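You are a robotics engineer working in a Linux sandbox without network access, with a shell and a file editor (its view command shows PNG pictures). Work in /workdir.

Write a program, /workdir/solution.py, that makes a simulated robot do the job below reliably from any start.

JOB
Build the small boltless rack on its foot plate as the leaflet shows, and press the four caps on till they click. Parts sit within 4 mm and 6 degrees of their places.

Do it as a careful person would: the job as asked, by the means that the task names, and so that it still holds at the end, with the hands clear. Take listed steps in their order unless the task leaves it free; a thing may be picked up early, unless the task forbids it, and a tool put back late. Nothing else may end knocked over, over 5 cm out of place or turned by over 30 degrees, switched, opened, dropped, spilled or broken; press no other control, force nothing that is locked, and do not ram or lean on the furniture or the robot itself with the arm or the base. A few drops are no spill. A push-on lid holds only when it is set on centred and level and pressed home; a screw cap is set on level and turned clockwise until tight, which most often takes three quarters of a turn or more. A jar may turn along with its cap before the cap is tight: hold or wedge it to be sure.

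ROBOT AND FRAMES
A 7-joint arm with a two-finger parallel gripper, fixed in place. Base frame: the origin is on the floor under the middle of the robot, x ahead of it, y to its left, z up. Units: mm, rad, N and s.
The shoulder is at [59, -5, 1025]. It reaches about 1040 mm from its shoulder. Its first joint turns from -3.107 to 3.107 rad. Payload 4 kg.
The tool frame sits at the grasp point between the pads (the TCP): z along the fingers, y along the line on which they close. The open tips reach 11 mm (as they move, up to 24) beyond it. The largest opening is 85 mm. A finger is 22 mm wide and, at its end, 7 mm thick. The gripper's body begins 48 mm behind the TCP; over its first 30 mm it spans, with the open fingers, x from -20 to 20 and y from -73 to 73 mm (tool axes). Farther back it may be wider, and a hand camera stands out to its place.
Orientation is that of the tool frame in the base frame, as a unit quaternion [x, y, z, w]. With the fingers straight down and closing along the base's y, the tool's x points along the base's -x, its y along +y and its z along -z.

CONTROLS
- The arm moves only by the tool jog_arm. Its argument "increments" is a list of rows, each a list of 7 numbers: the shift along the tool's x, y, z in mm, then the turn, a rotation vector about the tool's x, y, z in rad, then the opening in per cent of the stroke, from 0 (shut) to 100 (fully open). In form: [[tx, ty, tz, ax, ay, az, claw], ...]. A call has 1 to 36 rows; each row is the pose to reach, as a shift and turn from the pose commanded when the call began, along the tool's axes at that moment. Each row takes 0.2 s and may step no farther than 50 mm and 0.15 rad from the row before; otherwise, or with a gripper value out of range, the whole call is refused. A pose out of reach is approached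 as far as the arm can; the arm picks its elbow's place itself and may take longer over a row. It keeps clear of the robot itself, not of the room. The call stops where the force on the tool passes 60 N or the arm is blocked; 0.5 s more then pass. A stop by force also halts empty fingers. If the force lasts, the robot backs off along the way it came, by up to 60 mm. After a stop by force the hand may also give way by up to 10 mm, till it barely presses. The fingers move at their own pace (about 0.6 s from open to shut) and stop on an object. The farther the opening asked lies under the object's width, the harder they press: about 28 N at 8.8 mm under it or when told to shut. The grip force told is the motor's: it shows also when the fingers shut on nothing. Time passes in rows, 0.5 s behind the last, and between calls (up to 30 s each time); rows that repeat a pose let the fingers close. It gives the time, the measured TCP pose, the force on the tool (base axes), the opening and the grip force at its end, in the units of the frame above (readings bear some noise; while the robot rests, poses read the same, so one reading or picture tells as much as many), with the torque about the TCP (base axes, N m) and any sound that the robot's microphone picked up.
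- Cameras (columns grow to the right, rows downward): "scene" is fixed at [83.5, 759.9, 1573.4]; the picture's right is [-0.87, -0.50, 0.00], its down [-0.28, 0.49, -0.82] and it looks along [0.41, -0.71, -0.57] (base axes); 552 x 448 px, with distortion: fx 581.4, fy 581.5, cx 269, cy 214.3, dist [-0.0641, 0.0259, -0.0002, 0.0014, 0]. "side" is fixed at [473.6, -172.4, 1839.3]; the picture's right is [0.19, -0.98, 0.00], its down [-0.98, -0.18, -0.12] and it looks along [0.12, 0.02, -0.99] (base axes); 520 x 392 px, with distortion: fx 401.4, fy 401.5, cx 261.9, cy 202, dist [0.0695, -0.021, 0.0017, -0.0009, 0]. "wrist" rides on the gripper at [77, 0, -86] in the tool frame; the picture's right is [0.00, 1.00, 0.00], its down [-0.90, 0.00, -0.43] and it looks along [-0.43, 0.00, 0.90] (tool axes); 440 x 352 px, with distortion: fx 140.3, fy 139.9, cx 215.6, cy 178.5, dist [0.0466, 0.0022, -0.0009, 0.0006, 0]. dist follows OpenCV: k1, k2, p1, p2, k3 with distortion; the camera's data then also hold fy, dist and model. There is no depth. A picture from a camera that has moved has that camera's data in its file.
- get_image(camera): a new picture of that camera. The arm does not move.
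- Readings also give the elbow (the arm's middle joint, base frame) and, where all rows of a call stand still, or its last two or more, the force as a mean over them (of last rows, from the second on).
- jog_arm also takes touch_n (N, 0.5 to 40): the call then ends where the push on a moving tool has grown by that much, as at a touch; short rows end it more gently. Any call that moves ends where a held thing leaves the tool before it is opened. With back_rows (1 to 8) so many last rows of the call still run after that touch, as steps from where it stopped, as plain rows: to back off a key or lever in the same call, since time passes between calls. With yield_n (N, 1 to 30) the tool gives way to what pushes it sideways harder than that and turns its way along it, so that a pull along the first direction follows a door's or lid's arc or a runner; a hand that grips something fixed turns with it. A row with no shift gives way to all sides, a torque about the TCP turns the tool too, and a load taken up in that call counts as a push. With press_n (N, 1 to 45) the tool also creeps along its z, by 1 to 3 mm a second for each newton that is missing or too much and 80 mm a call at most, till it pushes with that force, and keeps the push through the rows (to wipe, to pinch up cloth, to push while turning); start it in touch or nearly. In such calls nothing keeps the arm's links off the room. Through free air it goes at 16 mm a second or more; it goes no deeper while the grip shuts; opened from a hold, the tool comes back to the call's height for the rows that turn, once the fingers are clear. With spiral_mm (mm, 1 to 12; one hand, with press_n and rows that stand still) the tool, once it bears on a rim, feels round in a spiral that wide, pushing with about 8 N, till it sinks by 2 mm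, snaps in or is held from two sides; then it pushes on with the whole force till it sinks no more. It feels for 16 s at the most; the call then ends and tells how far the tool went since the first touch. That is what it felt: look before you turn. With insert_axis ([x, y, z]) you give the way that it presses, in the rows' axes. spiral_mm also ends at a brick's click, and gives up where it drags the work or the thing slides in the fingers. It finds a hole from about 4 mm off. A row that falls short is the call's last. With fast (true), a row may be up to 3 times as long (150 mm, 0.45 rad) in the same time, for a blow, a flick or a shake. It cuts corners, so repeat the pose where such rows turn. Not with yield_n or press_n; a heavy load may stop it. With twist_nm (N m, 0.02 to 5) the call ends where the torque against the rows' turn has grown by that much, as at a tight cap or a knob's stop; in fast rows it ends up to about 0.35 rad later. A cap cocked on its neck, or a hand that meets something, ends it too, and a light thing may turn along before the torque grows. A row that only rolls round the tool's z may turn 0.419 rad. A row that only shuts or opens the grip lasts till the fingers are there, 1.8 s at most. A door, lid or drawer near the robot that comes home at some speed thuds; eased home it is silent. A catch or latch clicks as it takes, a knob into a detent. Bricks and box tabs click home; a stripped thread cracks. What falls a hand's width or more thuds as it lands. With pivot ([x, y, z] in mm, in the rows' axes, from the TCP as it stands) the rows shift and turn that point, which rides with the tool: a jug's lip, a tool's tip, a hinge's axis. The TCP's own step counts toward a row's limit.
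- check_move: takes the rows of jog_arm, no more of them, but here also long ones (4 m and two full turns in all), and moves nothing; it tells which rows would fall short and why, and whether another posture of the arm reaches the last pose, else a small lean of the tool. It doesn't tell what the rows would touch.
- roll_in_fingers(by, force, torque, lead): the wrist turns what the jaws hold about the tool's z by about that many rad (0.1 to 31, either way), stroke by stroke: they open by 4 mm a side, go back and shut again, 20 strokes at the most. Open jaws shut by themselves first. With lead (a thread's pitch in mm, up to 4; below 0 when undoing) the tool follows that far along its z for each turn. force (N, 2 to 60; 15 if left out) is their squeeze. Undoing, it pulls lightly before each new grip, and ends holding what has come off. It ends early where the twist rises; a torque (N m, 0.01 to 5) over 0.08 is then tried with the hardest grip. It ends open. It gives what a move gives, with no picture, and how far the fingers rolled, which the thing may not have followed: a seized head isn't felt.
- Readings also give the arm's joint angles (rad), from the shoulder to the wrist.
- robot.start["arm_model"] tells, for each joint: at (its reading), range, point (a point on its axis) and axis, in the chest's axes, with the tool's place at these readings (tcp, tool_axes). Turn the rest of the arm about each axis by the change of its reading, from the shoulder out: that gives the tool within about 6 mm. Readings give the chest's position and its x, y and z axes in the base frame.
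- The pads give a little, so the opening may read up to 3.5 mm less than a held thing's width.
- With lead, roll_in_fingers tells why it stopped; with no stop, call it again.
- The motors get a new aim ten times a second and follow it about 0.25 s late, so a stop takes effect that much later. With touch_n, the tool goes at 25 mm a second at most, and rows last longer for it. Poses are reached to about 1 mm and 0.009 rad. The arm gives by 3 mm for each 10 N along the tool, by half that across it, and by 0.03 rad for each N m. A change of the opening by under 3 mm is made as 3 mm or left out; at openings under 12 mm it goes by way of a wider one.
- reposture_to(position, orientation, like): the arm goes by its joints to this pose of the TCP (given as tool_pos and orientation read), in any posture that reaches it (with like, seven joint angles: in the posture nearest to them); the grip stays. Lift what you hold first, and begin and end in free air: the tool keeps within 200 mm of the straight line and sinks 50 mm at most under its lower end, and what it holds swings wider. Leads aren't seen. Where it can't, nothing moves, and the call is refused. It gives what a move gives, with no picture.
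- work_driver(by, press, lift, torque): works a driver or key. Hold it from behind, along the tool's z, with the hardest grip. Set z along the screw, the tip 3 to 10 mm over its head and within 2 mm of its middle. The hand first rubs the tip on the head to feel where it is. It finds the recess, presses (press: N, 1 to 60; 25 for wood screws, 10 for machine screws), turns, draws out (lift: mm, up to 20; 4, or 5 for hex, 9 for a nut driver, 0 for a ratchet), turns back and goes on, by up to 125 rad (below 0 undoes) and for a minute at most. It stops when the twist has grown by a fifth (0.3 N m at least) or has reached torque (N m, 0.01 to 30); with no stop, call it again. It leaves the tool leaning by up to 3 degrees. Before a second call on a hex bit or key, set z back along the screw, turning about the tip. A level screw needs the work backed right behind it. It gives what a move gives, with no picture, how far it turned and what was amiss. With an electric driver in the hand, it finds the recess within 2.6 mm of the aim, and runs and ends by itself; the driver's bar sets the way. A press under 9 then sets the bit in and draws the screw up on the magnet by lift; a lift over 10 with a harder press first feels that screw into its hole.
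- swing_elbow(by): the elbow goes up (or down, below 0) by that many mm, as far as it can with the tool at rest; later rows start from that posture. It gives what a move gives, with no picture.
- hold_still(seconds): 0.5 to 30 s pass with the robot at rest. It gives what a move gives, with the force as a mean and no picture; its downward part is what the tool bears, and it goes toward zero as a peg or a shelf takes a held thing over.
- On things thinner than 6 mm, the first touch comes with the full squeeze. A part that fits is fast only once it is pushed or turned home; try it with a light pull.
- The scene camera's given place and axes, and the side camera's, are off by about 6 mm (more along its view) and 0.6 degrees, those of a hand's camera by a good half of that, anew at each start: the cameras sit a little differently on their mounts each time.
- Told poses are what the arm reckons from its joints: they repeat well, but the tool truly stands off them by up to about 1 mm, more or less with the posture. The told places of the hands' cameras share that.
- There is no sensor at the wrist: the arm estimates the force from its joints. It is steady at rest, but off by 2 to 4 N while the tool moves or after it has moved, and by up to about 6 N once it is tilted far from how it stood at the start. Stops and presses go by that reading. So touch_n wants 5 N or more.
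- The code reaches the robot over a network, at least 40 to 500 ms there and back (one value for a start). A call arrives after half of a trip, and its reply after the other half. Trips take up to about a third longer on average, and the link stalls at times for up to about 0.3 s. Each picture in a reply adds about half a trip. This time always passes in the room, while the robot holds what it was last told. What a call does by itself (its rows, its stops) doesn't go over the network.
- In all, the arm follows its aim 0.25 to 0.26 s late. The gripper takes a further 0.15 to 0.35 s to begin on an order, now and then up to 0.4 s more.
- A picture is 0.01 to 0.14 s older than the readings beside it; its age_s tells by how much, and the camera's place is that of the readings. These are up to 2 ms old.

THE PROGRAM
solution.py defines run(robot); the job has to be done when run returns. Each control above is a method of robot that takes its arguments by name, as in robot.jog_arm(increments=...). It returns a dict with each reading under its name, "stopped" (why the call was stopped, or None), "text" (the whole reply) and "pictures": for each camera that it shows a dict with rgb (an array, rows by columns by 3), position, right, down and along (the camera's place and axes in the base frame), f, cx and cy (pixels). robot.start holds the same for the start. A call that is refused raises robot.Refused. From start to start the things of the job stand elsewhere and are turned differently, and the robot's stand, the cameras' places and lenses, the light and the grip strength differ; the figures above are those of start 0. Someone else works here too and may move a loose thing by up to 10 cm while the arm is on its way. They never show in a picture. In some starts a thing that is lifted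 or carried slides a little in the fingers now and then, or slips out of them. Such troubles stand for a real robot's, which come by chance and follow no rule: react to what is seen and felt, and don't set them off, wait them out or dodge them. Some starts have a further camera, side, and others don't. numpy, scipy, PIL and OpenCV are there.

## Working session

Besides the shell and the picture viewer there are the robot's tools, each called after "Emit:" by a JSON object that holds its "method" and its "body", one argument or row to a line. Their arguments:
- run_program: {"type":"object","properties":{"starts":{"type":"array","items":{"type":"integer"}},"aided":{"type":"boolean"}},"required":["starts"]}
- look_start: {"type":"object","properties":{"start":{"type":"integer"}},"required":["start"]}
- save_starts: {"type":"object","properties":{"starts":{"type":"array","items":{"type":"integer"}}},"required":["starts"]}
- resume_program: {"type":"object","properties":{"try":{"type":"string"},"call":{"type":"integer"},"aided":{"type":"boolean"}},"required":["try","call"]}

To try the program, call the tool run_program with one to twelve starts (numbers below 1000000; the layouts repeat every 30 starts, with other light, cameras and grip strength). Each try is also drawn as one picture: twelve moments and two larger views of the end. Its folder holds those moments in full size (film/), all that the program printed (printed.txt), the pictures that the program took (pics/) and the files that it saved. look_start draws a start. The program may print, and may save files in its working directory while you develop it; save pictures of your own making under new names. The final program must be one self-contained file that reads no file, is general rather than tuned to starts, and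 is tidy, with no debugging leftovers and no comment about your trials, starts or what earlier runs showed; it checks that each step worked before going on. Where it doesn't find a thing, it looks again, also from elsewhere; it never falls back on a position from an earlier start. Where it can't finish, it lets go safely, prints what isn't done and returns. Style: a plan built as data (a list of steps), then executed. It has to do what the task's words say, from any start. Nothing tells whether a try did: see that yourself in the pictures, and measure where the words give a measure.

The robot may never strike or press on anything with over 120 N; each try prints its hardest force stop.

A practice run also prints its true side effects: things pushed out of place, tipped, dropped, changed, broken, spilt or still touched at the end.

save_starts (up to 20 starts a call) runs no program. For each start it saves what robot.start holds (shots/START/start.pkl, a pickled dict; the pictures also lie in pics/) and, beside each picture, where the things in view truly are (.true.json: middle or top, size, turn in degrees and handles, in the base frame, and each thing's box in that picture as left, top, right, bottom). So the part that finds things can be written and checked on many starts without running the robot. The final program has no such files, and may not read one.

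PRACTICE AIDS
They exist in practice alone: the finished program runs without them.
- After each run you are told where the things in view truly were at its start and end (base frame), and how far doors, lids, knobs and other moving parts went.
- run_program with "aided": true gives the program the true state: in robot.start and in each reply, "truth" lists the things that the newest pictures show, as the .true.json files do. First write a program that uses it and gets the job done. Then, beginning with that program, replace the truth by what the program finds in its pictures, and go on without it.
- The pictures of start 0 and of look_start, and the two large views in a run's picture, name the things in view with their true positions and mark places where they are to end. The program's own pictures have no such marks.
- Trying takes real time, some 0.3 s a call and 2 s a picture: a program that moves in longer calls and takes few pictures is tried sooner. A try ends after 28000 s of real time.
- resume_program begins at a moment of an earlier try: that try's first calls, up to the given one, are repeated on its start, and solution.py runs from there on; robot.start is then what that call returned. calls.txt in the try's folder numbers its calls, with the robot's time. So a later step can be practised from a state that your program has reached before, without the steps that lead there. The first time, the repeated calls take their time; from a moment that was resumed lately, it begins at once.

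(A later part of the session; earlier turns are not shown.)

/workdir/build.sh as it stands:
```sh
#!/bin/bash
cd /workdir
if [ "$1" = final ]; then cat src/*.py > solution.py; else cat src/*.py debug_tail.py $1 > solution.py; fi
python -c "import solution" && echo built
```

Emit:
{"method": "run_program", "body": {
  "starts": [230,231,232,233,234,235,236,237,238,239,240,241]
}}

```text
start 230: the program ran to its end; ended at 1094 s after 363 calls; force stops 0; side effects: none; picture: runs/036_start230/film.png
truly, at the start (base frame, mm): rack foot plate middle [540.0, -204.0, 761.0], turned -10.0 degrees; rack post middle [368.0, 76.0, 820.0], turned -16.0 degrees; rack post middle [571.0, -21.0, 820.0], turned -13.0 degrees; rack post middle [500.0, 280.0, 820.0], turned 13.0 degrees; rack post middle [714.0, 168.0, 820.0], turned 26.0 degrees; rack beam middle [484.0, -471.0, 752.0], turned -90.0 degrees; rack beam middle [377.0, -520.0, 752.0], turned -72.0 degrees; rack deck middle [618.0, -440.0, 758.0], turned -89.0 degrees; post cap middle [506.0, 185.0, 748.0], turned 33.0 degrees; post cap middle [753.0, 269.0, 748.0], turned -33.0 degrees; post cap middle [441.0, 242.0, 748.0], turned -37.0 degrees; post cap middle [464.0, 25.0, 748.0], turned 94.0 degrees
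truly, at the end (base frame, mm): rack foot plate middle [540.0, -204.0, 761.0], turned -10.0 degrees; rack post middle [433.0, -124.0, 832.0], turned -10.0 degrees; rack post middle [669.0, -166.0, 832.0], turned 170.0 degrees; rack post middle [648.0, -284.0, 832.0], turned 170.0 degrees; rack post middle [412.0, -242.0, 832.0], turned 170.0 degrees; rack beam middle [551.0, -145.0, 863.0], turned -10.0 degrees; rack beam middle [530.0, -263.0, 863.0], turned -10.0 degrees; rack deck middle [540.0, -204.0, 885.0], turned 170.0 degrees; post cap middle [647.0, -284.0, 908.0], turned -10.0 degrees; post cap middle [433.0, -124.0, 908.0], turned 170.0 degrees; post cap middle [413.0, -242.0, 909.0], turned -100.0 degrees; post cap middle [669.0, -166.0, 908.0], turned -10.0 degrees
stand post 3: the part fell out of the fingers
The rack is built and its four caps have clicked home.

start 231: the program ran to its end; ended at 1190 s after 418 calls; force stops 0; side effects: none; picture: runs/036_start231/film.png
truly, at the start (base frame, mm): rack foot plate middle [613.0, -94.0, 761.0], turned 94.0 degrees; rack post middle [426.0, 23.0, 820.0], turned 178.0 degrees; rack post middle [563.0, 336.0, 820.0], turned -59.0 degrees; rack post middle [492.0, 355.0, 820.0], turned -161.0 degrees; rack post middle [623.0, 371.0, 820.0], turned 122.0 degrees; rack beam middle [524.0, -391.0, 752.0], turned 85.0 degrees; rack beam middle [390.0, -263.0, 752.0], turned -78.0 degrees; rack deck middle [711.0, -408.0, 758.0], turned 1.0 degrees; post cap middle [419.0, 317.0, 748.0], turned 53.0 degrees; post cap middle [381.0, 110.0, 748.0], turned 24.0 degrees; post cap middle [805.0, 189.0, 748.0], turned -2.0 degrees; post cap middle [379.0, -66.0, 748.0], turned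 50.0 degrees; post holder middle [623.0, 230.0, 760.0], turned -90.0 degrees
truly, at the end (base frame, mm): rack foot plate middle [613.0, -94.0, 761.0], turned 94.0 degrees; rack post middle [561.0, -217.0, 832.0], turned 94.0 degrees; rack post middle [681.0, -210.0, 832.0], turned -86.0 degrees; rack post middle [665.0, 29.0, 832.0], turned 94.0 degrees; rack post middle [546.0, 22.0, 832.0], turned 94.0 degrees; rack beam middle [554.0, -98.0, 863.0], turned 94.0 degrees; rack beam middle [673.0, -90.0, 863.0], turned -86.0 degrees; rack deck middle [614.0, -94.0, 885.0], turned 94.0 degrees; post cap middle [546.0, 22.0, 909.0], turned -177.0 degrees; post cap middle [681.0, -209.0, 908.0], turned 94.0 degrees; post cap middle [561.0, -216.0, 908.0], turned -87.0 degrees; post cap middle [666.0, 29.0, 909.0], turned 4.0 degrees
hook in beam 1: the part fell out of the fingers
set cap 1 on: the part fell out of the fingers
The rack is built and its four caps have clicked home.

start 232: the program ran to its end; ended at 863 s after 319 calls; force stops 0; side effects: none; picture: runs/036_start232/film.png
truly, at the start (base frame, mm): rack foot plate middle [768.0, -156.0, 761.0], turned 84.0 degrees; rack post middle [537.0, 96.0, 820.0], turned -134.0 degrees; rack post middle [559.0, 14.0, 820.0], turned -50.0 degrees; rack post middle [678.0, 255.0, 820.0], turned 36.0 degrees; rack post middle [634.0, 72.0, 750.0], turned 139.0 degrees; rack beam middle [517.0, -349.0, 752.0], turned 88.0 degrees; rack beam middle [592.0, -428.0, 752.0], turned -90.0 degrees; rack deck middle [787.0, -515.0, 758.0], turned -51.0 degrees; post cap middle [768.0, 333.0, 748.0], turned -71.0 degrees; post cap middle [614.0, 217.0, 748.0], turned -16.0 degrees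; post cap middle [588.0, 168.0, 748.0], turned 97.0 degrees; post cap middle [661.0, 62.0, 748.0], turned 39.0 degrees
truly, at the end (base frame, mm): rack foot plate middle [768.0, -156.0, 761.0], turned 84.0 degrees; rack post middle [814.0, -282.0, 832.0], turned 84.0 degrees; rack post middle [695.0, -268.0, 832.0], turned -96.0 degrees; rack post middle [840.0, -43.0, 832.0], turned 84.0 degrees; rack post middle [721.0, -30.0, 832.0], turned -96.0 degrees; rack beam middle [827.0, -163.0, 863.0], turned 84.0 degrees; rack beam middle [709.0, -150.0, 863.0], turned -96.0 degrees; rack deck middle [768.0, -155.0, 885.0], turned -96.0 degrees; post cap middle [721.0, -30.0, 908.0], turned -96.0 degrees; post cap middle [695.0, -268.0, 908.0], turned -96.0 degrees; post cap middle [840.0, -43.0, 908.0], turned -6.0 degrees; post cap middle [814.0, -281.0, 908.0], turned 84.0 degrees
The rack is built and its four caps have clicked home.

start 233: the program ran to its end; ended at 1918 s after 601 calls; force stops 0; side effects: none; picture: runs/036_start233/film.png
truly, at the start (base frame, mm): rack foot plate middle [581.0, -144.0, 761.0], turned 7.0 degrees; rack post middle [635.0, 33.0, 820.0], turned 31.0 degrees; rack post middle [509.0, 287.0, 820.0], turned 101.0 degrees; rack post middle [375.0, 166.0, 820.0], turned 65.0 degrees; rack post middle [394.0, -133.0, 820.0], turned 80.0 degrees; rack beam middle [578.0, -305.0, 752.0], turned 173.0 degrees; rack beam middle [402.0, -492.0, 752.0], turned 84.0 degrees; rack deck middle [627.0, -580.0, 758.0], turned 151.0 degrees; post cap middle [515.0, 155.0, 748.0], turned -5.0 degrees; post cap middle [814.0, 135.0, 748.0], turned 145.0 degrees; post cap middle [392.0, 97.0, 748.0], turned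 -71.0 degrees; post cap middle [493.0, 67.0, 748.0], turned -105.0 degrees; post holder middle [623.0, 130.0, 760.0], turned -90.0 degrees
truly, at the end (base frame, mm): rack foot plate middle [581.0, -144.0, 761.0], turned 7.0 degrees; rack post middle [692.0, -69.0, 832.0], turned 7.0 degrees; rack post middle [707.0, -188.0, 832.0], turned -173.0 degrees; rack post middle [470.0, -218.0, 832.0], turned 7.0 degrees; rack post middle [455.0, -99.0, 832.0], turned 7.0 degrees; rack beam middle [589.0, -203.0, 863.0], turned -173.0 degrees; rack beam middle [574.0, -84.0, 863.0], turned -173.0 degrees; rack deck middle [582.0, -144.0, 885.0], turned 7.0 degrees; post cap middle [692.0, -69.0, 908.0], turned 8.0 degrees; post cap middle [455.0, -99.0, 909.0], turned 7.0 degrees; post cap middle [471.0, -218.0, 909.0], turned -83.0 degrees; post cap middle [708.0, -188.0, 909.0], turned 8.0 degrees
stand post 1: the part fell out of the fingers
stand post 4: the hand met something on its way down to the post
stand post 4: the hand met something on its way down to the post
stand post 4: the hand met something on its way down to the post
stand post 4: the hand met something on its way down to the post
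lay the deck on: the deck is not where it was
set cap 1 on: the part fell out of the fingers
The rack is built and its four caps have clicked home.

start 234: the program ran to its end; ended at 919 s after 319 calls; force stops 0; side effects: none; picture: runs/036_start234/film.png
truly, at the start (base frame, mm): rack foot plate middle [563.0, -185.0, 761.0], turned 93.0 degrees; rack post middle [665.0, -38.0, 750.0], turned 3.0 degrees; rack post middle [536.0, 79.0, 820.0], turned -179.0 degrees; rack post middle [368.0, 1.0, 820.0], turned 3.0 degrees; rack post middle [451.0, 228.0, 820.0], turned 137.0 degrees; rack beam middle [496.0, -558.0, 752.0], turned -94.0 degrees; rack beam middle [407.0, -409.0, 752.0], turned -111.0 degrees; rack deck middle [635.0, -524.0, 758.0], turned -105.0 degrees; post cap middle [370.0, 155.0, 748.0], turned 108.0 degrees; post cap middle [381.0, -85.0, 748.0], turned 100.0 degrees; post cap middle [476.0, 111.0, 748.0], turned -17.0 degrees; post cap middle [406.0, -189.0, 748.0], turned -119.0 degrees
truly, at the end (base frame, mm): rack foot plate middle [563.0, -185.0, 761.0], turned 93.0 degrees; rack post middle [496.0, -68.0, 832.0], turned 93.0 degrees; rack post middle [616.0, -62.0, 832.0], turned 93.0 degrees; rack post middle [509.0, -307.0, 832.0], turned 93.0 degrees; rack post middle [629.0, -301.0, 832.0], turned 93.0 degrees; rack beam middle [503.0, -188.0, 863.0], turned -87.0 degrees; rack beam middle [622.0, -181.0, 863.0], turned -87.0 degrees; rack deck middle [564.0, -185.0, 885.0], turned -87.0 degrees; post cap middle [616.0, -63.0, 908.0], turned 93.0 degrees; post cap middle [509.0, -307.0, 909.0], turned 91.0 degrees; post cap middle [629.0, -301.0, 908.0], turned 93.0 degrees; post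 cap middle [496.0, -69.0, 908.0], turned 4.0 degrees; post holder middle [663.0, 116.0, 760.0], turned -100.0 degrees
The rack is built and its four caps have clicked home.

start 235: the program ran to its end; ended at 1015 s after 318 calls; force stops 0; side effects: none; picture: runs/036_start235/film.png
truly, at the start (base frame, mm): rack foot plate middle [597.0, -198.0, 761.0], turned 23.0 degrees; rack post middle [539.0, 38.0, 820.0], turned -26.0 degrees; rack post middle [587.0, -39.0, 759.0], turned -5.0 degrees; rack post middle [711.0, 224.0, 820.0], turned -179.0 degrees; rack post middle [551.0, 127.0, 820.0], turned 102.0 degrees; rack beam middle [539.0, -482.0, 752.0], turned -92.0 degrees; rack beam middle [453.0, -505.0, 752.0], turned 112.0 degrees; rack deck middle [725.0, -530.0, 758.0], turned -137.0 degrees; post cap middle [476.0, 313.0, 748.0], turned -16.0 degrees; post cap middle [467.0, 75.0, 748.0], turned 47.0 degrees; post cap middle [502.0, -29.0, 749.0], turned -95.0 degrees; post cap middle [414.0, 104.0, 748.0], turned -84.0 degrees; post holder middle [677.0, 51.0, 760.0], turned -106.0 degrees
truly, at the end (base frame, mm): rack foot plate middle [597.0, -198.0, 761.0], turned 23.0 degrees; rack post middle [685.0, -96.0, 832.0], turned -157.0 degrees; rack post middle [464.0, -188.0, 832.0], turned 23.0 degrees; rack post middle [510.0, -299.0, 832.0], turned -157.0 degrees; rack post middle [730.0, -207.0, 832.0], turned -157.0 degrees; rack beam middle [574.0, -142.0, 863.0], turned 23.0 degrees; rack beam middle [620.0, -253.0, 863.0], turned -158.0 degrees; rack deck middle [597.0, -197.0, 885.0], turned -158.0 degrees; post cap middle [684.0, -96.0, 908.0], turned -67.0 degrees; post cap middle [464.0, -188.0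, 908.0], turned -68.0 degrees; post cap middle [730.0, -207.0, 908.0], turned 23.0 degrees; post cap middle [510.0, -299.0, 909.0], turned -158.0 degrees; post holder middle [677.0, 51.0, 760.0], turned -106.0 degrees
The rack is built and its four caps have clicked home.

start 236: the program ran to its end; ended at 832 s after 303 calls; force stops 0; side effects: none; picture: runs/036_start236/film.png
truly, at the start (base frame, mm): rack foot plate middle [567.0, -184.0, 761.0], turned 79.0 degrees; rack post middle [492.0, 74.0, 820.0], turned -12.0 degrees; rack post middle [395.0, -42.0, 820.0], turned 7.0 degrees; rack post middle [582.0, 212.0, 820.0], turned 61.0 degrees; rack post middle [651.0, 54.0, 836.0], turned -128.0 degrees; rack beam middle [546.0, -524.0, 752.0], turned 122.0 degrees; rack beam middle [407.0, -509.0, 752.0], turned -98.0 degrees; rack deck middle [798.0, -523.0, 758.0], turned 120.0 degrees; post cap middle [398.0, 187.0, 748.0], turned 120.0 degrees; post cap middle [437.0, 39.0, 748.0], turned 62.0 degrees; post cap middle [521.0, 251.0, 748.0], turned 84.0 degrees; post cap middle [381.0, -94.0, 748.0], turned -31.0 degrees; post holder middle [599.0, 71.0, 760.0], turned -97.0 degrees
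truly, at the end (base frame, mm): rack foot plate middle [567.0, -184.0, 761.0], turned 79.0 degrees; rack post middle [486.0, -291.0, 832.0], turned -101.0 degrees; rack post middle [531.0, -55.0, 832.0], turned 79.0 degrees; rack post middle [648.0, -77.0, 832.0], turned 79.0 degrees; rack post middle [604.0, -313.0, 832.0], turned -101.0 degrees; rack beam middle [508.0, -173.0, 863.0], turned 79.0 degrees; rack beam middle [626.0, -196.0, 863.0], turned -101.0 degrees; rack deck middle [568.0, -184.0, 885.0], turned 79.0 degrees; post cap middle [648.0, -77.0, 908.0], turned 79.0 degrees; post cap middle [486.0, -290.0, 908.0], turned -11.0 degrees; post cap middle [604.0, -313.0, 908.0], turned 80.0 degrees; post cap middle [531.0, -55.0, 908.0], turned -101.0 degrees; post holder middle [599.0, 71.0, 760.0], turned -97.0 degrees
The rack is built and its four caps have clicked home.

start 237: the program ran to its end; ended at 2062 s after 673 calls; force stops 0; side effects: none; picture: runs/036_start237/film.png
truly, at the start (base frame, mm): rack foot plate middle [736.0, -172.0, 761.0], turned 97.0 degrees; rack post middle [566.0, 108.0, 820.0], turned -64.0 degrees; rack post middle [874.0, -133.0, 820.0], turned 115.0 degrees; rack post middle [655.0, 38.0, 820.0], turned -83.0 degrees; rack post middle [773.0, 229.0, 820.0], turned -171.0 degrees; rack beam middle [588.0, -479.0, 752.0], turned -104.0 degrees; rack beam middle [553.0, -203.0, 752.0], turned -76.0 degrees; rack deck middle [795.0, -479.0, 758.0], turned 25.0 degrees; post cap middle [701.0, 27.0, 748.0], turned 61.0 degrees; post cap middle [634.0, 122.0, 748.0], turned 165.0 degrees; post cap middle [561.0, -20.0, 748.0], turned -165.0 degrees; post cap middle [595.0, 196.0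, 748.0], turned -2.0 degrees
truly, at the end (base frame, mm): rack foot plate middle [736.0, -172.0, 761.0], turned 97.0 degrees; rack post middle [690.0, -298.0, 832.0], turned -83.0 degrees; rack post middle [810.0, -284.0, 832.0], turned 97.0 degrees; rack post middle [782.0, -47.0, 832.0], turned -83.0 degrees; rack post middle [662.0, -61.0, 832.0], turned 97.0 degrees; rack beam middle [795.0, -166.0, 863.0], turned 97.0 degrees; rack beam middle [677.0, -180.0, 863.0], turned -83.0 degrees; rack deck middle [737.0, -173.0, 885.0], turned 97.0 degrees; post cap middle [690.0, -298.0, 908.0], turned 96.0 degrees; post cap middle [810.0, -284.0, 908.0], turned 97.0 degrees; post cap middle [662.0, -61.0, 908.0], turned -84.0 degrees; post cap middle [782.0, -47.0, 909.0], turned -83.0 degrees
hook in beam 1: the part fell out of the fingers
clear round the plate: the part fell out of the fingers
hook in beam 1: the beam does not sit at its place
set cap 4 on: the part fell out of the fingers
set cap 4 on: the part fell out of the fingers
set cap 4 on: the part fell out of the fingers
set cap 4 on: the part fell out of the fingers
The rack is built and its four caps have clicked home.

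start 238: the program ran to its end; ended at 1273 s after 485 calls; force stops 0; side effects: none; picture: runs/036_start238/film.png
truly, at the start (base frame, mm): rack foot plate middle [527.0, 167.0, 761.0], turned -49.0 degrees; rack post middle [341.0, 579.0, 820.0], turned 164.0 degrees; rack post middle [645.0, 352.0, 820.0], turned -39.0 degrees; rack post middle [455.0, 404.0, 820.0], turned 44.0 degrees; rack post middle [250.0, 264.0, 820.0], turned -158.0 degrees; rack beam middle [734.0, -84.0, 752.0], turned -49.0 degrees; rack beam middle [719.0, -137.0, 752.0], turned -44.0 degrees; rack deck middle [867.0, -6.0, 758.0], turned 142.0 degrees; post cap middle [249.0, 464.0, 748.0], turned 155.0 degrees; post cap middle [566.0, 637.0, 748.0], turned 163.0 degrees; post cap middle [452.0, 57.0, 748.0], turned 62.0 degrees; post cap middle [635.0, 280.0, 748.0], turned -51.0 degrees; post holder middle [366.0, 370.0, 760.0], turned -36.0 degrees
truly, at the end (base frame, mm): rack foot plate middle [527.0, 168.0, 761.0], turned -49.0 degrees; rack post middle [651.0, 117.0, 832.0], turned 131.0 degrees; rack post middle [403.0, 218.0, 832.0], turned -49.0 degrees; rack post middle [494.0, 297.0, 832.0], turned -49.0 degrees; rack post middle [561.0, 38.0, 832.0], turned 131.0 degrees; rack beam middle [572.0, 207.0, 863.0], turned -49.0 degrees; rack beam middle [482.0, 128.0, 863.0], turned -49.0 degrees; rack deck middle [528.0, 169.0, 885.0], turned 131.0 degrees; post cap middle [494.0, 297.0, 909.0], turned 131.0 degrees; post cap middle [403.0, 218.0, 908.0], turned -50.0 degrees; post cap middle [561.0, 39.0, 908.0], turned -139.0 degrees; post cap middle [651.0, 117.0, 908.0], turned -49.0 degrees
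hook in beam 1: the part fell out of the fingers
set cap 4 on: the cap would not go in
The rack is built and its four caps have clicked home.

start 239: the program ran to its end; ended at 1203 s after 448 calls; force stops 0; side effects: none; picture: runs/036_start239/film.png
truly, at the start (base frame, mm): rack foot plate middle [601.0, -267.0, 761.0], turned 89.0 degrees; rack post middle [723.0, -185.0, 820.0], turned 113.0 degrees; rack post middle [529.0, 63.0, 820.0], turned 96.0 degrees; rack post middle [680.0, 163.0, 820.0], turned 140.0 degrees; rack post middle [509.0, 137.0, 820.0], turned 147.0 degrees; rack beam middle [492.0, -543.0, 752.0], turned -110.0 degrees; rack beam middle [363.0, -585.0, 752.0], turned 78.0 degrees; rack deck middle [685.0, -642.0, 758.0], turned -43.0 degrees; post cap middle [464.0, -82.0, 748.0], turned 33.0 degrees; post cap middle [417.0, 129.0, 748.0], turned 26.0 degrees; post cap middle [390.0, -28.0, 748.0], turned -65.0 degrees; post cap middle [412.0, -100.0, 748.0], turned 70.0 degrees
truly, at the end (base frame, mm): rack foot plate middle [601.0, -267.0, 761.0], turned 89.0 degrees; rack post middle [542.0, -147.0, 832.0], turned 89.0 degrees; rack post middle [663.0, -148.0, 832.0], turned 89.0 degrees; rack post middle [659.0, -387.0, 832.0], turned 89.0 degrees; rack post middle [539.0, -386.0, 832.0], turned 89.0 degrees; rack beam middle [541.0, -266.0, 863.0], turned -91.0 degrees; rack beam middle [662.0, -268.0, 863.0], turned 89.0 degrees; rack deck middle [602.0, -267.0, 885.0], turned 89.0 degrees; post cap middle [662.0, -149.0, 908.0], turned -91.0 degrees; post cap middle [659.0, -387.0, 908.0], turned 89.0 degrees; post cap middle [539.0, -385.0, 909.0], turned 179.0 degrees; post cap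 middle [542.0, -147.0, 908.0], turned -1.0 degrees; post holder middle [623.0, 30.0, 760.0], turned -90.0 degrees
hook in beam 2: the part fell out of the fingers
hook in beam 2: the part fell out of the fingers
lay the deck on: the deck is not where it was
The rack is built and its four caps have clicked home.

start 240: the program ran to its end; ended at 844 s after 292 calls; force stops 0; side effects: none; picture: runs/036_start240/film.png
truly, at the start (base frame, mm): rack foot plate middle [672.0, -153.0, 761.0], turned -97.0 degrees; rack post middle [841.0, -146.0, 820.0], turned -162.0 degrees; rack post middle [662.0, 55.0, 820.0], turned -134.0 degrees; rack post middle [575.0, 115.0, 837.0], turned 174.0 degrees; rack post middle [592.0, 185.0, 820.0], turned -102.0 degrees; rack beam middle [625.0, -441.0, 752.0], turned -108.0 degrees; rack beam middle [554.0, -451.0, 752.0], turned 92.0 degrees; rack deck middle [760.0, -479.0, 758.0], turned -92.0 degrees; post cap middle [568.0, 48.0, 748.0], turned 141.0 degrees; post cap middle [581.0, 116.0, 748.0], turned 49.0 degrees; post cap middle [507.0, -72.0, 748.0], turned -21.0 degrees; post cap middle [930.0, 100.0, 748.0], turned 76.0 degrees
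truly, at the end (base frame, mm): rack foot plate middle [672.0, -153.0, 761.0], turned -97.0 degrees; rack post middle [627.0, -26.0, 832.0], turned 83.0 degrees; rack post middle [746.0, -41.0, 832.0], turned -97.0 degrees; rack post middle [598.0, -264.0, 832.0], turned 83.0 degrees; rack post middle [717.0, -279.0, 832.0], turned -97.0 degrees; rack beam middle [613.0, -145.0, 863.0], turned 83.0 degrees; rack beam middle [732.0, -160.0, 863.0], turned 83.0 degrees; rack deck middle [672.0, -152.0, 885.0], turned -97.0 degrees; post cap middle [598.0, -264.0, 909.0], turned 84.0 degrees; post cap middle [746.0, -42.0, 909.0], turned 83.0 degrees; post cap middle [717.0, -279.0, 908.0], turned 83.0 degrees; post cap middle [627.0, -27.0, 908.0], turned 174.0 degrees
The rack is built and its four caps have clicked home.

start 241: the program ran to its end; ended at 908 s after 338 calls; force stops 0; side effects: none; picture: runs/036_start241/film.png
truly, at the start (base frame, mm): rack foot plate middle [602.0, -265.0, 761.0], turned 179.0 degrees; rack post middle [730.0, 128.0, 820.0], turned 88.0 degrees; rack post middle [452.0, -92.0, 820.0], turned -86.0 degrees; rack post middle [509.0, 202.0, 820.0], turned 48.0 degrees; rack post middle [716.0, -144.0, 820.0], turned -93.0 degrees; rack beam middle [513.0, -653.0, 752.0], turned -71.0 degrees; rack beam middle [401.0, -443.0, 752.0], turned 97.0 degrees; rack deck middle [689.0, -536.0, 758.0], turned 60.0 degrees; post cap middle [645.0, -82.0, 748.0], turned -146.0 degrees; post cap middle [519.0, 0.0, 748.0], turned -165.0 degrees; post cap middle [529.0, 109.0, 748.0], turned -94.0 degrees; post cap middle [556.0, 52.0, 748.0], turned -165.0 degrees; post holder middle [673.0, 30.0, 760.0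], turned -90.0 degrees
truly, at the end (base frame, mm): rack foot plate middle [602.0, -265.0, 761.0], turned 179.0 degrees; rack post middle [483.0, -204.0, 832.0], turned 0.0 degrees; rack post middle [721.0, -326.0, 832.0], turned -1.0 degrees; rack post middle [722.0, -206.0, 832.0], turned 180.0 degrees; rack post middle [482.0, -324.0, 832.0], turned 180.0 degrees; rack beam middle [603.0, -205.0, 863.0], turned -1.0 degrees; rack beam middle [602.0, -325.0, 863.0], turned 179.0 degrees; rack deck middle [602.0, -265.0, 885.0], turned -1.0 degrees; post cap middle [722.0, -206.0, 908.0], turned -90.0 degrees; post cap middle [483.0, -204.0, 908.0], turned 180.0 degrees; post cap middle [483.0, -324.0, 908.0], turned -90.0 degrees; post cap middle [721.0, -326.0, 908.0], turned -90.0 degrees
set cap 3 on: the cap is not where it was
The rack is built and its four caps have clicked home.
```

```bash
cd /workdir && cat chk.py | head -50; python chk.py 036; ls runs/036_start233 | head; cat runs/036_start233/printed.txt; grep -c . runs/036_start233/calls.txt
```

```text
# chk.py RUN : troubles, largest forces and cpu of the logged tries of a run
import sys,glob,re
for d in sorted(glob.glob(f'runs/{sys.argv[1]}_start*')):
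    try: L=open(d+'/log.txt').read()
    except OSError: continue
    F=[sum(float(x)**2 for x in m.split(','))**.5 for m in re.findall(r' F \[([^\]]*)\]',L)]
    print(d[5:],'maxF %.0f'%max(F),'takes',L.count(' TAKE'),'stopovers',L.count('stopover'),'touch',L.count('feel True'),'mis',max(re.findall(r'mis ([\d.]+)',L),key=float),[t[:40] for t in re.findall(r'TROUBLE (.*)',L)])
calls.txt
film
film.png
pics
printed.txt
solution.py
stand post 1: the part fell out of the fingers
stand post 4: the hand met something on its way down to the post
stand post 4: the hand met something on its way down to the post
stand post 4: the hand met something on its way down to the post
stand post 4: the hand met something on its way down to the post
lay the deck on: the deck is not where it was
set cap 1 on: the part fell out of the fingers
The rack is built and its four caps have clicked home.
601
```

View /workdir/runs/036_start233/film.png

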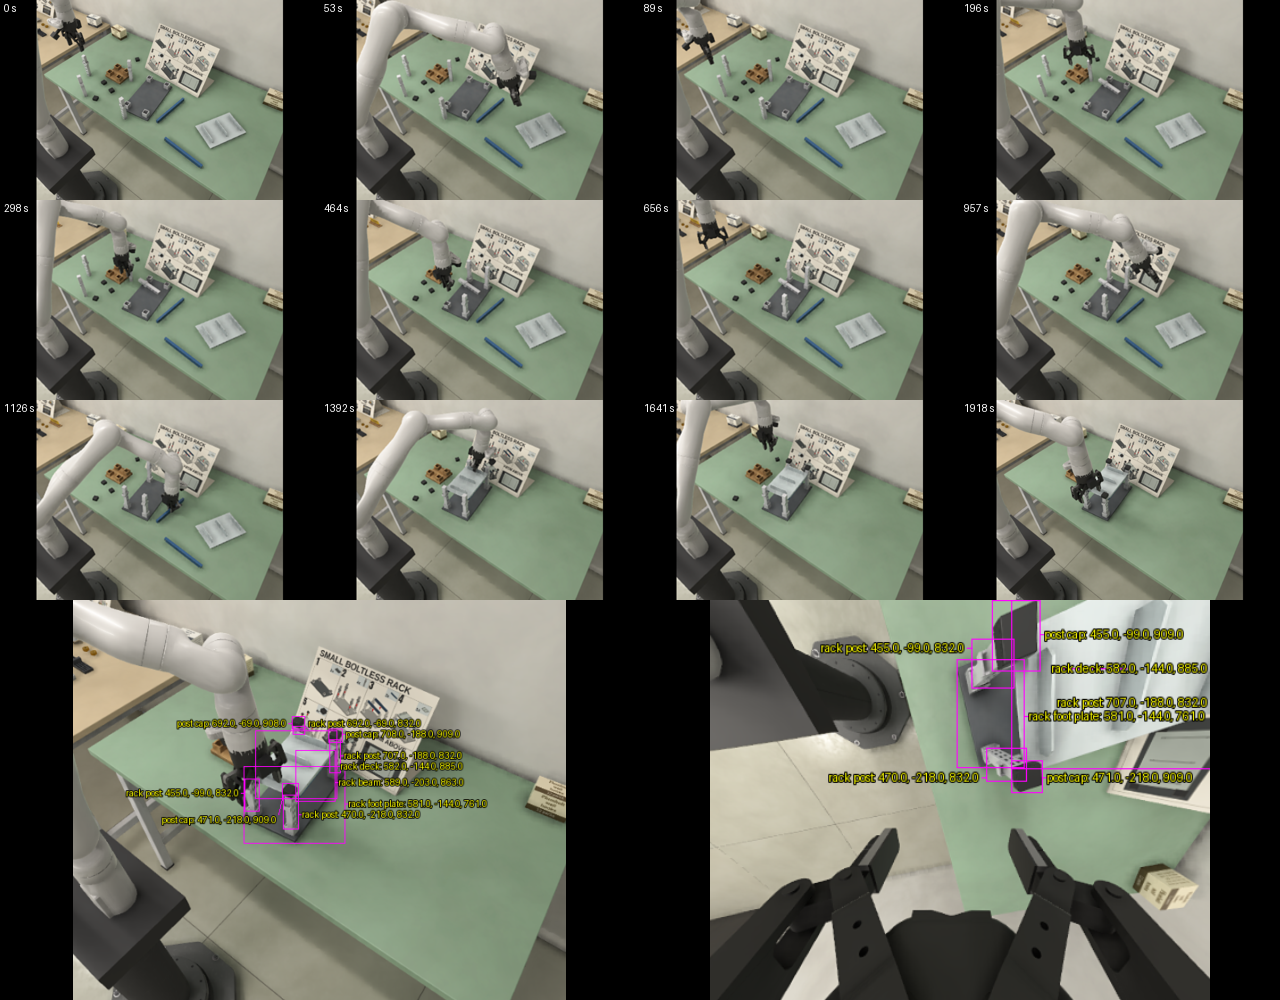

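View /workdir/runs/036_start237/film.png

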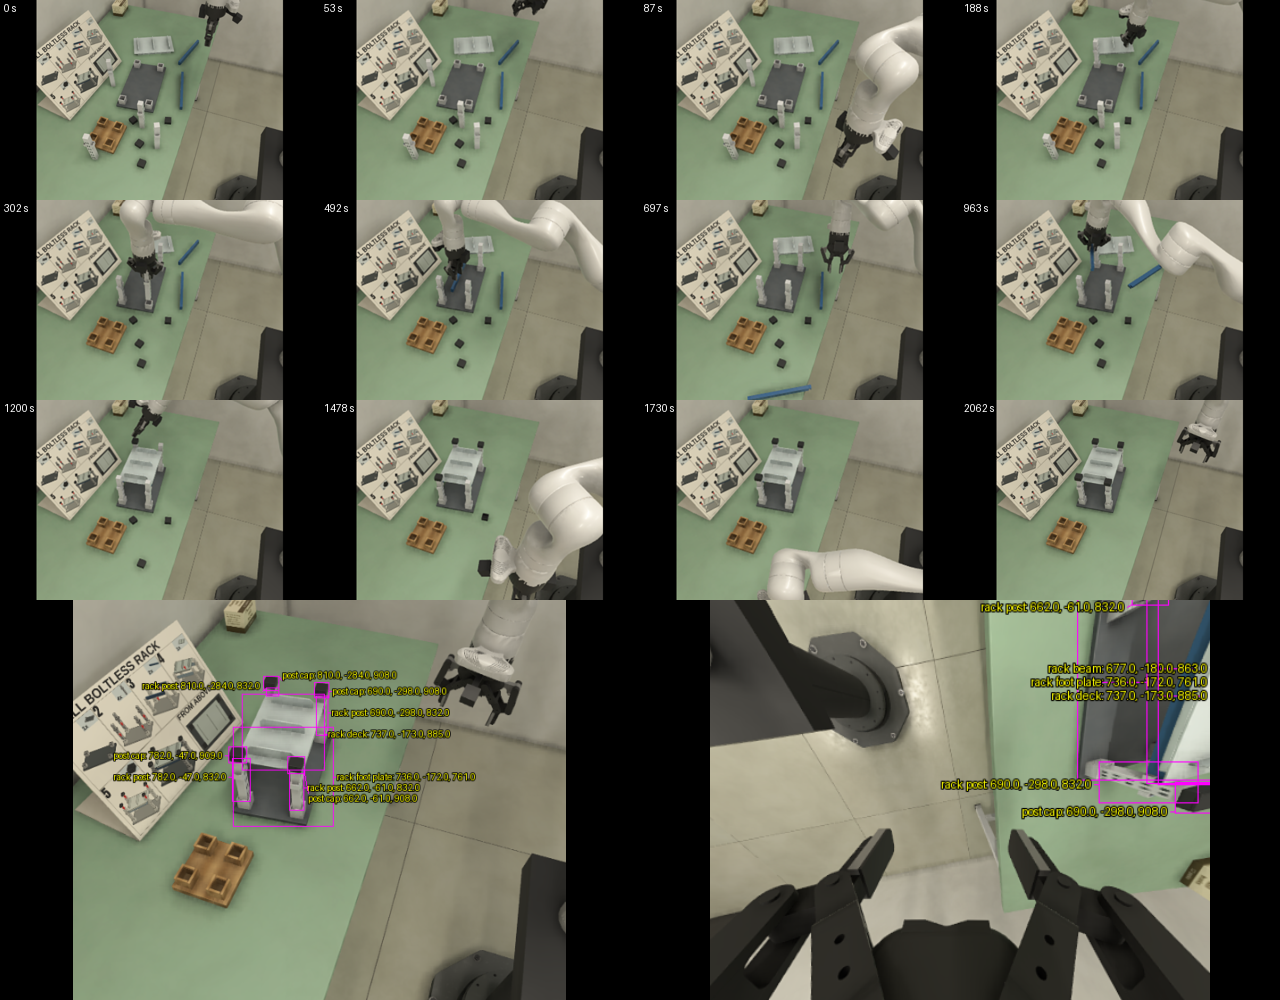

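```bash
cd /workdir && head -c 1500 runs/036_start233/calls.txt; echo; grep -n -i -E "touch|left the" runs/036_start233/calls.txt | cut -c1-220 | head -50; echo; grep -n -i -E "left the" runs/036_start237/calls.txt | cut -c1-220; cat debug_tail.py | head -120
```

```text
1 1.6 s jog_arm
2 9.9 s reposture_to
3 11.4 s jog_arm
4 16.1 s jog_arm
5 16.5 s get_image
6 22.0 s jog_arm
7 22.5 s get_image
8 28.6 s jog_arm
9 29.1 s get_image
10 35.1 s jog_arm
11 35.6 s get_image
12 41.6 s jog_arm
13 42.0 s get_image
14 47.2 s jog_arm
15 47.7 s get_image
16 52.7 s jog_arm
17 53.2 s get_image
18 57.8 s jog_arm
19 58.4 s get_image
20 63.8 s jog_arm
21 64.2 s get_image
22 69.6 s jog_arm
23 70.1 s get_image
24 75.3 s jog_arm
25 75.9 s get_image
26 80.5 s jog_arm
27 81.0 s get_image
28 89.4 s jog_arm
29 92.1 s jog_arm
30 92.5 s get_image
31 96.3 s jog_arm
32 96.8 s get_image
33 100.7 s jog_arm
34 101.1 s get_image
35 133.4 s jog_arm
36 141.6 s jog_arm
37 143.4 s jog_arm
38 143.9 s get_image
39 148.0 s jog_arm
40 150.2 s jog_arm
41 152.5 s jog_arm
42 159.1 s jog_arm
43 161.9 s jog_arm
44 164.3 s jog_arm
45 172.6 s jog_arm
46 176.7 s jog_arm
47 177.2 s get_image
48 182.6 s jog_arm
49 183.1 s get_image
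50 189.2 s jog_arm
51 189.7 s get_image
52 195.7 s jog_arm
53 196.2 s get_image
54 202.2 s jog_arm
55 202.8 s get_image
56 208.0 s jog_arm
57 208.4 s get_image
58 213.7 s jog_arm
59 214.2 s get_image
60 218.9 s jog_arm
61 219.3 s get_image
62 224.6 s jog_arm
63 225.1 s get_image
64 230.3 s jog_arm
65 230.9 s get_image
66 236.2 s jog_arm
67 236.7 s get_image
68 241.3 s jog_arm
69 241.8 s get_image
70 250.3 s jog_arm
71 252.9 s jog_arm
72 253.4 s get_image
73 257.2 s jog_arm
74 257.7 s get_image
75 261.5 s jog_arm
76 262.0 s get_image
77 282.6 s jog_arm
78 285.0 s jo



# ================================================================ development logging
import pickle, time, traceback
_LOG=open('log.txt','w'); _SHOTS=[]; _ST={'t':0,'truth':None,'b':None,'n':0}
np.set_printoptions(precision=2,suppress=True,linewidth=200)
def _log(*a): print('%6.1f'%_ST['t'],*a,file=_LOG,flush=True)
def _snap(b): return [(p.shape.name,p.T.copy(),p is b.held) for p in b.parts]
def _d(A,B):
    return '%s %s'%(np.round(B[:3,3]-A[:3,3],1).tolist(),np.round(np.degrees(rotvec(B[:3,:3]@A[:3,:3].T)),1).tolist())
class _Robot:
    def __init__(s,r): s.r=r; s.start=r.start; s.Refused=r.Refused
    def __getattr__(s,k):
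        def f(**a):
            _ST['n']+=1
            try: r=getattr(s.r,k)(**a)
            except s.Refused as e: _log('REFUSED',k,str(e)[:200]); raise
            _ST['t']=r.get('time',_ST['t'])
            if k=='get_image': _ST['truth']=r.get('truth')
            else:
                extra=[l for l in r['text'].split('\n') if not l.startswith(('time','tool_pos','orientation','wrist_','width','grip_force','joint','elbow','chest','truth'))]
                o={x:y for x,y in a.items() if x not in('increments','position','orientation','like')}
                _log('   .%d'%_ST['n'],k[:3],len(a.get('increments',[])),o or '',r['tool_pos'],'F',r['wrist_force'],'w',r['width'],'q3 %.1f'%r['joint angles'][2],' | '.join(extra)[:260])
            return r
        return f
def _wrap(cls,name,after=None,before=None):
    old=getattr(cls,name)
    def f(self,*a,**k):
        c=before(self,*a,**k) if before else None
        r=old(self,*a,**k)
        if after: after(self,r,c,*a,**k)
        return r
    setattr(cls,name,f)
def _pic(arm,r,c):
    b=_ST['b']; _SHOTS.append(1)
    pickle.dump(dict(shot=r,parts=_snap(b),error=b.camera and b.camera.error,tint=b.camera and b.camera.tint,in_hand=b.in_hand,contact=b.grasp and b.grasp.contact,truth=_ST['truth'],t=_ST['t'],call=_ST['n']),open('s%03d.pkl'%(len(_SHOTS)-1),'wb'))
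    _log('  PIC',len(_SHOTS)-1)
_wrap(Arm,'picture',_pic)
_wrap(Builder,'__init__',lambda b,r,c,robot:_ST.update(b=b))
def _sv(b,r,c,*a,**k):
    _log('SURVEY cpu %.0f'%(time.process_time()-c),'cam',b.camera.error[:3,3],np.degrees(rotvec(b.camera.error[:3,:3])),' '.join('%s%s'%(p.shape.name[:4],np.round(p.centre).astype(int).tolist())+('t%d'%np.degrees(np.arccos(min(1,p.T[2,2]))) if p.T[2,2]<.999 and p.shape is not LEAFLET else '') for p in b.parts).replace(', ',','))
    pickle.dump(dict(parts=_snap(b),error=b.camera.error,table=b.camera.table),open('survey%03d.pkl'%len(_SHOTS),'wb'))
_wrap(Builder,'survey',_sv,lambda b,*a,**k:time.process_time())
_wrap(Builder,'put',None,lambda b,s,p:b.at(s,p) or _log('PUT',s.name,p))
_wrap(Builder,'press',None,lambda b,s,p:p in b.pressed or _log('PRESS',p))
def _lean(T): return np.degrees(np.arccos(np.clip(-T[2,2],-1,1)))
_wrap(Builder,'take',None,lambda b,m:_log(' TAKE',np.round(m.part.centre),'contact',m.contact,'close',np.abs(m.G[:3,1]).argmax(),'lean %.0f/%.0f'%(_lean(m.part.T@m.G),_lean(m.goal@m.G)),'roll %.2f'%gap(m.roll,np.eye(4))[1],'open',m.opening,'final' if m.final else 'stopover %s'%np.round(m.goal[:3,3])))
_NM={'post':'rack post','beam':'rack beam','deck':'rack deck','cap':'post cap','foot plate':'rack foot plate'}
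def _tr(shape,T):
    c=apply(T,shape.middle); L=[x for x in _ST['truth'] or [] if x['name']==_NM.get(shape.name)]
    if not L: return '-'
    x=min(L,key=lambda x:np.linalg.norm(c-x['centre'])); per=90 if shape is CAP else 180
    return 'T%s t%d/%.0f y%.0f'%(np.round(x['centre']-c,1).tolist(),x['tilt'],np.degrees(np.arccos(np.clip(T[2,2],-1,1))),(x['yaw']-np.degrees(math.atan2(T[1,0],T[0,0]))+per/2)%per-per/2)
_wrap(Builder,'confirm',lambda b,r,c,p,v:_log('  confirm',p.shape.name,_d(c,p.T),np.array(agreement(p,[v],b.parts)),_tr(p.shape,p.T)),lambda b,p,v:p.T)
_wrap(Builder,'see_held',lambda b,r,c,v:_log('  held',b.held.shape.name,'pre',_tr(b.held.shape,c),'fit',_d(c,b.held.T),np.array(agreement(b.held,[v],b.parts)),'post',_tr(b.held.shape,b.held.T)),lambda b,v:v.tool@b.in_hand)
_wrap(Builder,'see_rack',lambda b,r,c,vs,ps:_log('  rack',' ; '.join(p.shape.name[:4]+' %s'%np.round(p.T[:2,3]-T[:2,3],1).tolist()+' q%.2f/%d'%agreement(p,vs,b.parts)[:3:2] for p,T in c)),lambda b,vs,ps:[(p,p.T) for p in dict.fromkeys(b.all(PLATE)+list(ps))])
_wrap(Builder,'inspect',lambda b,r,c,p,pl:_log('  INSPECT',p.shape.name,'mis %.1f'%misplacement(p,b.nominal(p.shape,pl)),_tr(p.shape,p.T)))
_wrap(Builder,'recover',None,lambda b:_log('RECOVER',b.held and b.held.shape.name,b.arm.opening))
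_feel=Arm.feel
def _f(arm,T,*a,**k):
    r=_feel(arm,T,*a,**k); _log('  feel',r,'left',_d(T,arm.tool)); return r
Arm.feel=_f
_oi=Trouble.__init__
Trouble.__init__=lambda s,*a:(_log('TROUBLE',*a),Exception.__init__(s,*a))[1]
_run=run
def run(robot):
    try: _run(_Robot(robot))
    except BaseException: _log(traceback.format_exc()); print(traceback.format_exc()[-600:])
    _log('END')
    if _ST['b']: pickle.dump(_snap(_ST['b']),open('end.pkl','wb'))
_orient=orient
def orient(part,views,scenery):
    T=part.T; _orient(part,views,scenery)
    if part.shape is CAP and (_ST['b'].surveys or part.T[2,2]<.9): _log('  orient cap',np.round(part.centre),'up %.1f'%part.T[2,2],'flipped' if gap(T,part.T)[1]>1 else '','%.1f/%.1f'%(blackness(part,views,scenery),blackness(Part(CAP,overturned(CAP,part.T)),views,scenery)))
```

```bash
cd /workdir && ./build.sh && cat sv.sh
```

```text
built
#!/bin/bash
# sv.sh run start from to : short story
awk -v a=${3:-0} -v b=${4:-99999} '$1>=a && $1<=b' /workdir/runs/$1_start$2/log.txt | grep -E "SURVEY|TROUBLE|DROP|orient|TAKE|Error" | sed -e 's/SURVEY cpu.*leaf[^ ]* post[^ ]*/SV/' -e 's/contact \[[^]]*\] //' -e 's/roll 0.00 //' -e 's/open [0-9.]* //' -e 's/\. /,/g' -e 's/  */ /g' | cut -c1-${5:-290}
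```

Emit:
{"method": "run_program", "body": {
  "starts": [233,237]
}}

```text
start 233: the program ran to its end; ended at 1430 s after 450 calls; force stops 0; side effects: none; picture: runs/037_start233/film.png
truly, at the start (base frame, mm): rack foot plate middle [581.0, -144.0, 761.0], turned 7.0 degrees; rack post middle [635.0, 33.0, 820.0], turned 31.0 degrees; rack post middle [509.0, 287.0, 820.0], turned 101.0 degrees; rack post middle [375.0, 166.0, 820.0], turned 65.0 degrees; rack post middle [394.0, -133.0, 820.0], turned 80.0 degrees; rack beam middle [578.0, -305.0, 752.0], turned 173.0 degrees; rack beam middle [402.0, -492.0, 752.0], turned 84.0 degrees; rack deck middle [627.0, -580.0, 758.0], turned 151.0 degrees; post cap middle [515.0, 155.0, 748.0], turned -5.0 degrees; post cap middle [814.0, 135.0, 748.0], turned 145.0 degrees; post cap middle [392.0, 97.0, 748.0], turned -71.0 degrees; post cap middle [493.0, 67.0, 748.0], turned -105.0 degrees; post holder middle [623.0, 130.0, 760.0], turned -90.0 degrees
truly, at the end (base frame, mm): rack foot plate middle [581.0, -144.0, 761.0], turned 7.0 degrees; rack post middle [692.0, -69.0, 832.0], turned 7.0 degrees; rack post middle [707.0, -188.0, 832.0], turned -173.0 degrees; rack post middle [470.0, -218.0, 832.0], turned 7.0 degrees; rack post middle [454.0, -99.0, 832.0], turned 7.0 degrees; rack beam middle [589.0, -203.0, 863.0], turned -173.0 degrees; rack beam middle [573.0, -84.0, 863.0], turned -173.0 degrees; rack deck middle [581.0, -144.0, 885.0], turned -172.0 degrees; post cap middle [692.0, -69.0, 908.0], turned 7.0 degrees; post cap middle [455.0, -98.0, 909.0], turned 7.0 degrees; post cap middle [471.0, -218.0, 908.0], turned -83.0 degrees; post cap middle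 [707.0, -188.0, 909.0], turned 7.0 degrees; post holder middle [623.0, 130.0, 760.0], turned -90.0 degrees
stand post 1: the part fell out of the fingers
stand post 4: the part fell out of the fingers
stand post 4: the part fell out of the fingers
The rack is built and its four caps have clicked home.

start 237: the program ran to its end; ended at 1153 s after 393 calls; force stops 0; side effects: none; picture: runs/037_start237/film.png
truly, at the start (base frame, mm): rack foot plate middle [736.0, -172.0, 761.0], turned 97.0 degrees; rack post middle [566.0, 108.0, 820.0], turned -64.0 degrees; rack post middle [874.0, -133.0, 820.0], turned 115.0 degrees; rack post middle [655.0, 38.0, 820.0], turned -83.0 degrees; rack post middle [773.0, 229.0, 820.0], turned -171.0 degrees; rack beam middle [588.0, -479.0, 752.0], turned -104.0 degrees; rack beam middle [553.0, -203.0, 752.0], turned -76.0 degrees; rack deck middle [795.0, -479.0, 758.0], turned 25.0 degrees; post cap middle [701.0, 27.0, 748.0], turned 61.0 degrees; post cap middle [634.0, 122.0, 748.0], turned 165.0 degrees; post cap middle [561.0, -20.0, 748.0], turned -165.0 degrees; post cap middle [595.0, 196.0, 748.0], turned -2.0 degrees
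truly, at the end (base frame, mm): rack foot plate middle [736.0, -172.0, 761.0], turned 97.0 degrees; rack post middle [691.0, -298.0, 832.0], turned -83.0 degrees; rack post middle [809.0, -284.0, 832.0], turned 97.0 degrees; rack post middle [781.0, -46.0, 832.0], turned -83.0 degrees; rack post middle [662.0, -61.0, 832.0], turned 96.0 degrees; rack beam middle [795.0, -165.0, 863.0], turned -83.0 degrees; rack beam middle [677.0, -180.0, 863.0], turned -83.0 degrees; rack deck middle [736.0, -173.0, 885.0], turned 97.0 degrees; post cap middle [662.0, -62.0, 908.0], turned 96.0 degrees; post cap middle [809.0, -284.0, 908.0], turned 98.0 degrees; post cap middle [691.0, -298.0, 908.0], turned -83.0 degrees; post cap middle [782.0, -46.0, 908.0], turned -83.0 degrees
set cap 3 on: the cap is not where it was
set cap 3 on: the part fell out of the fingers
The rack is built and its four caps have clicked home.
```

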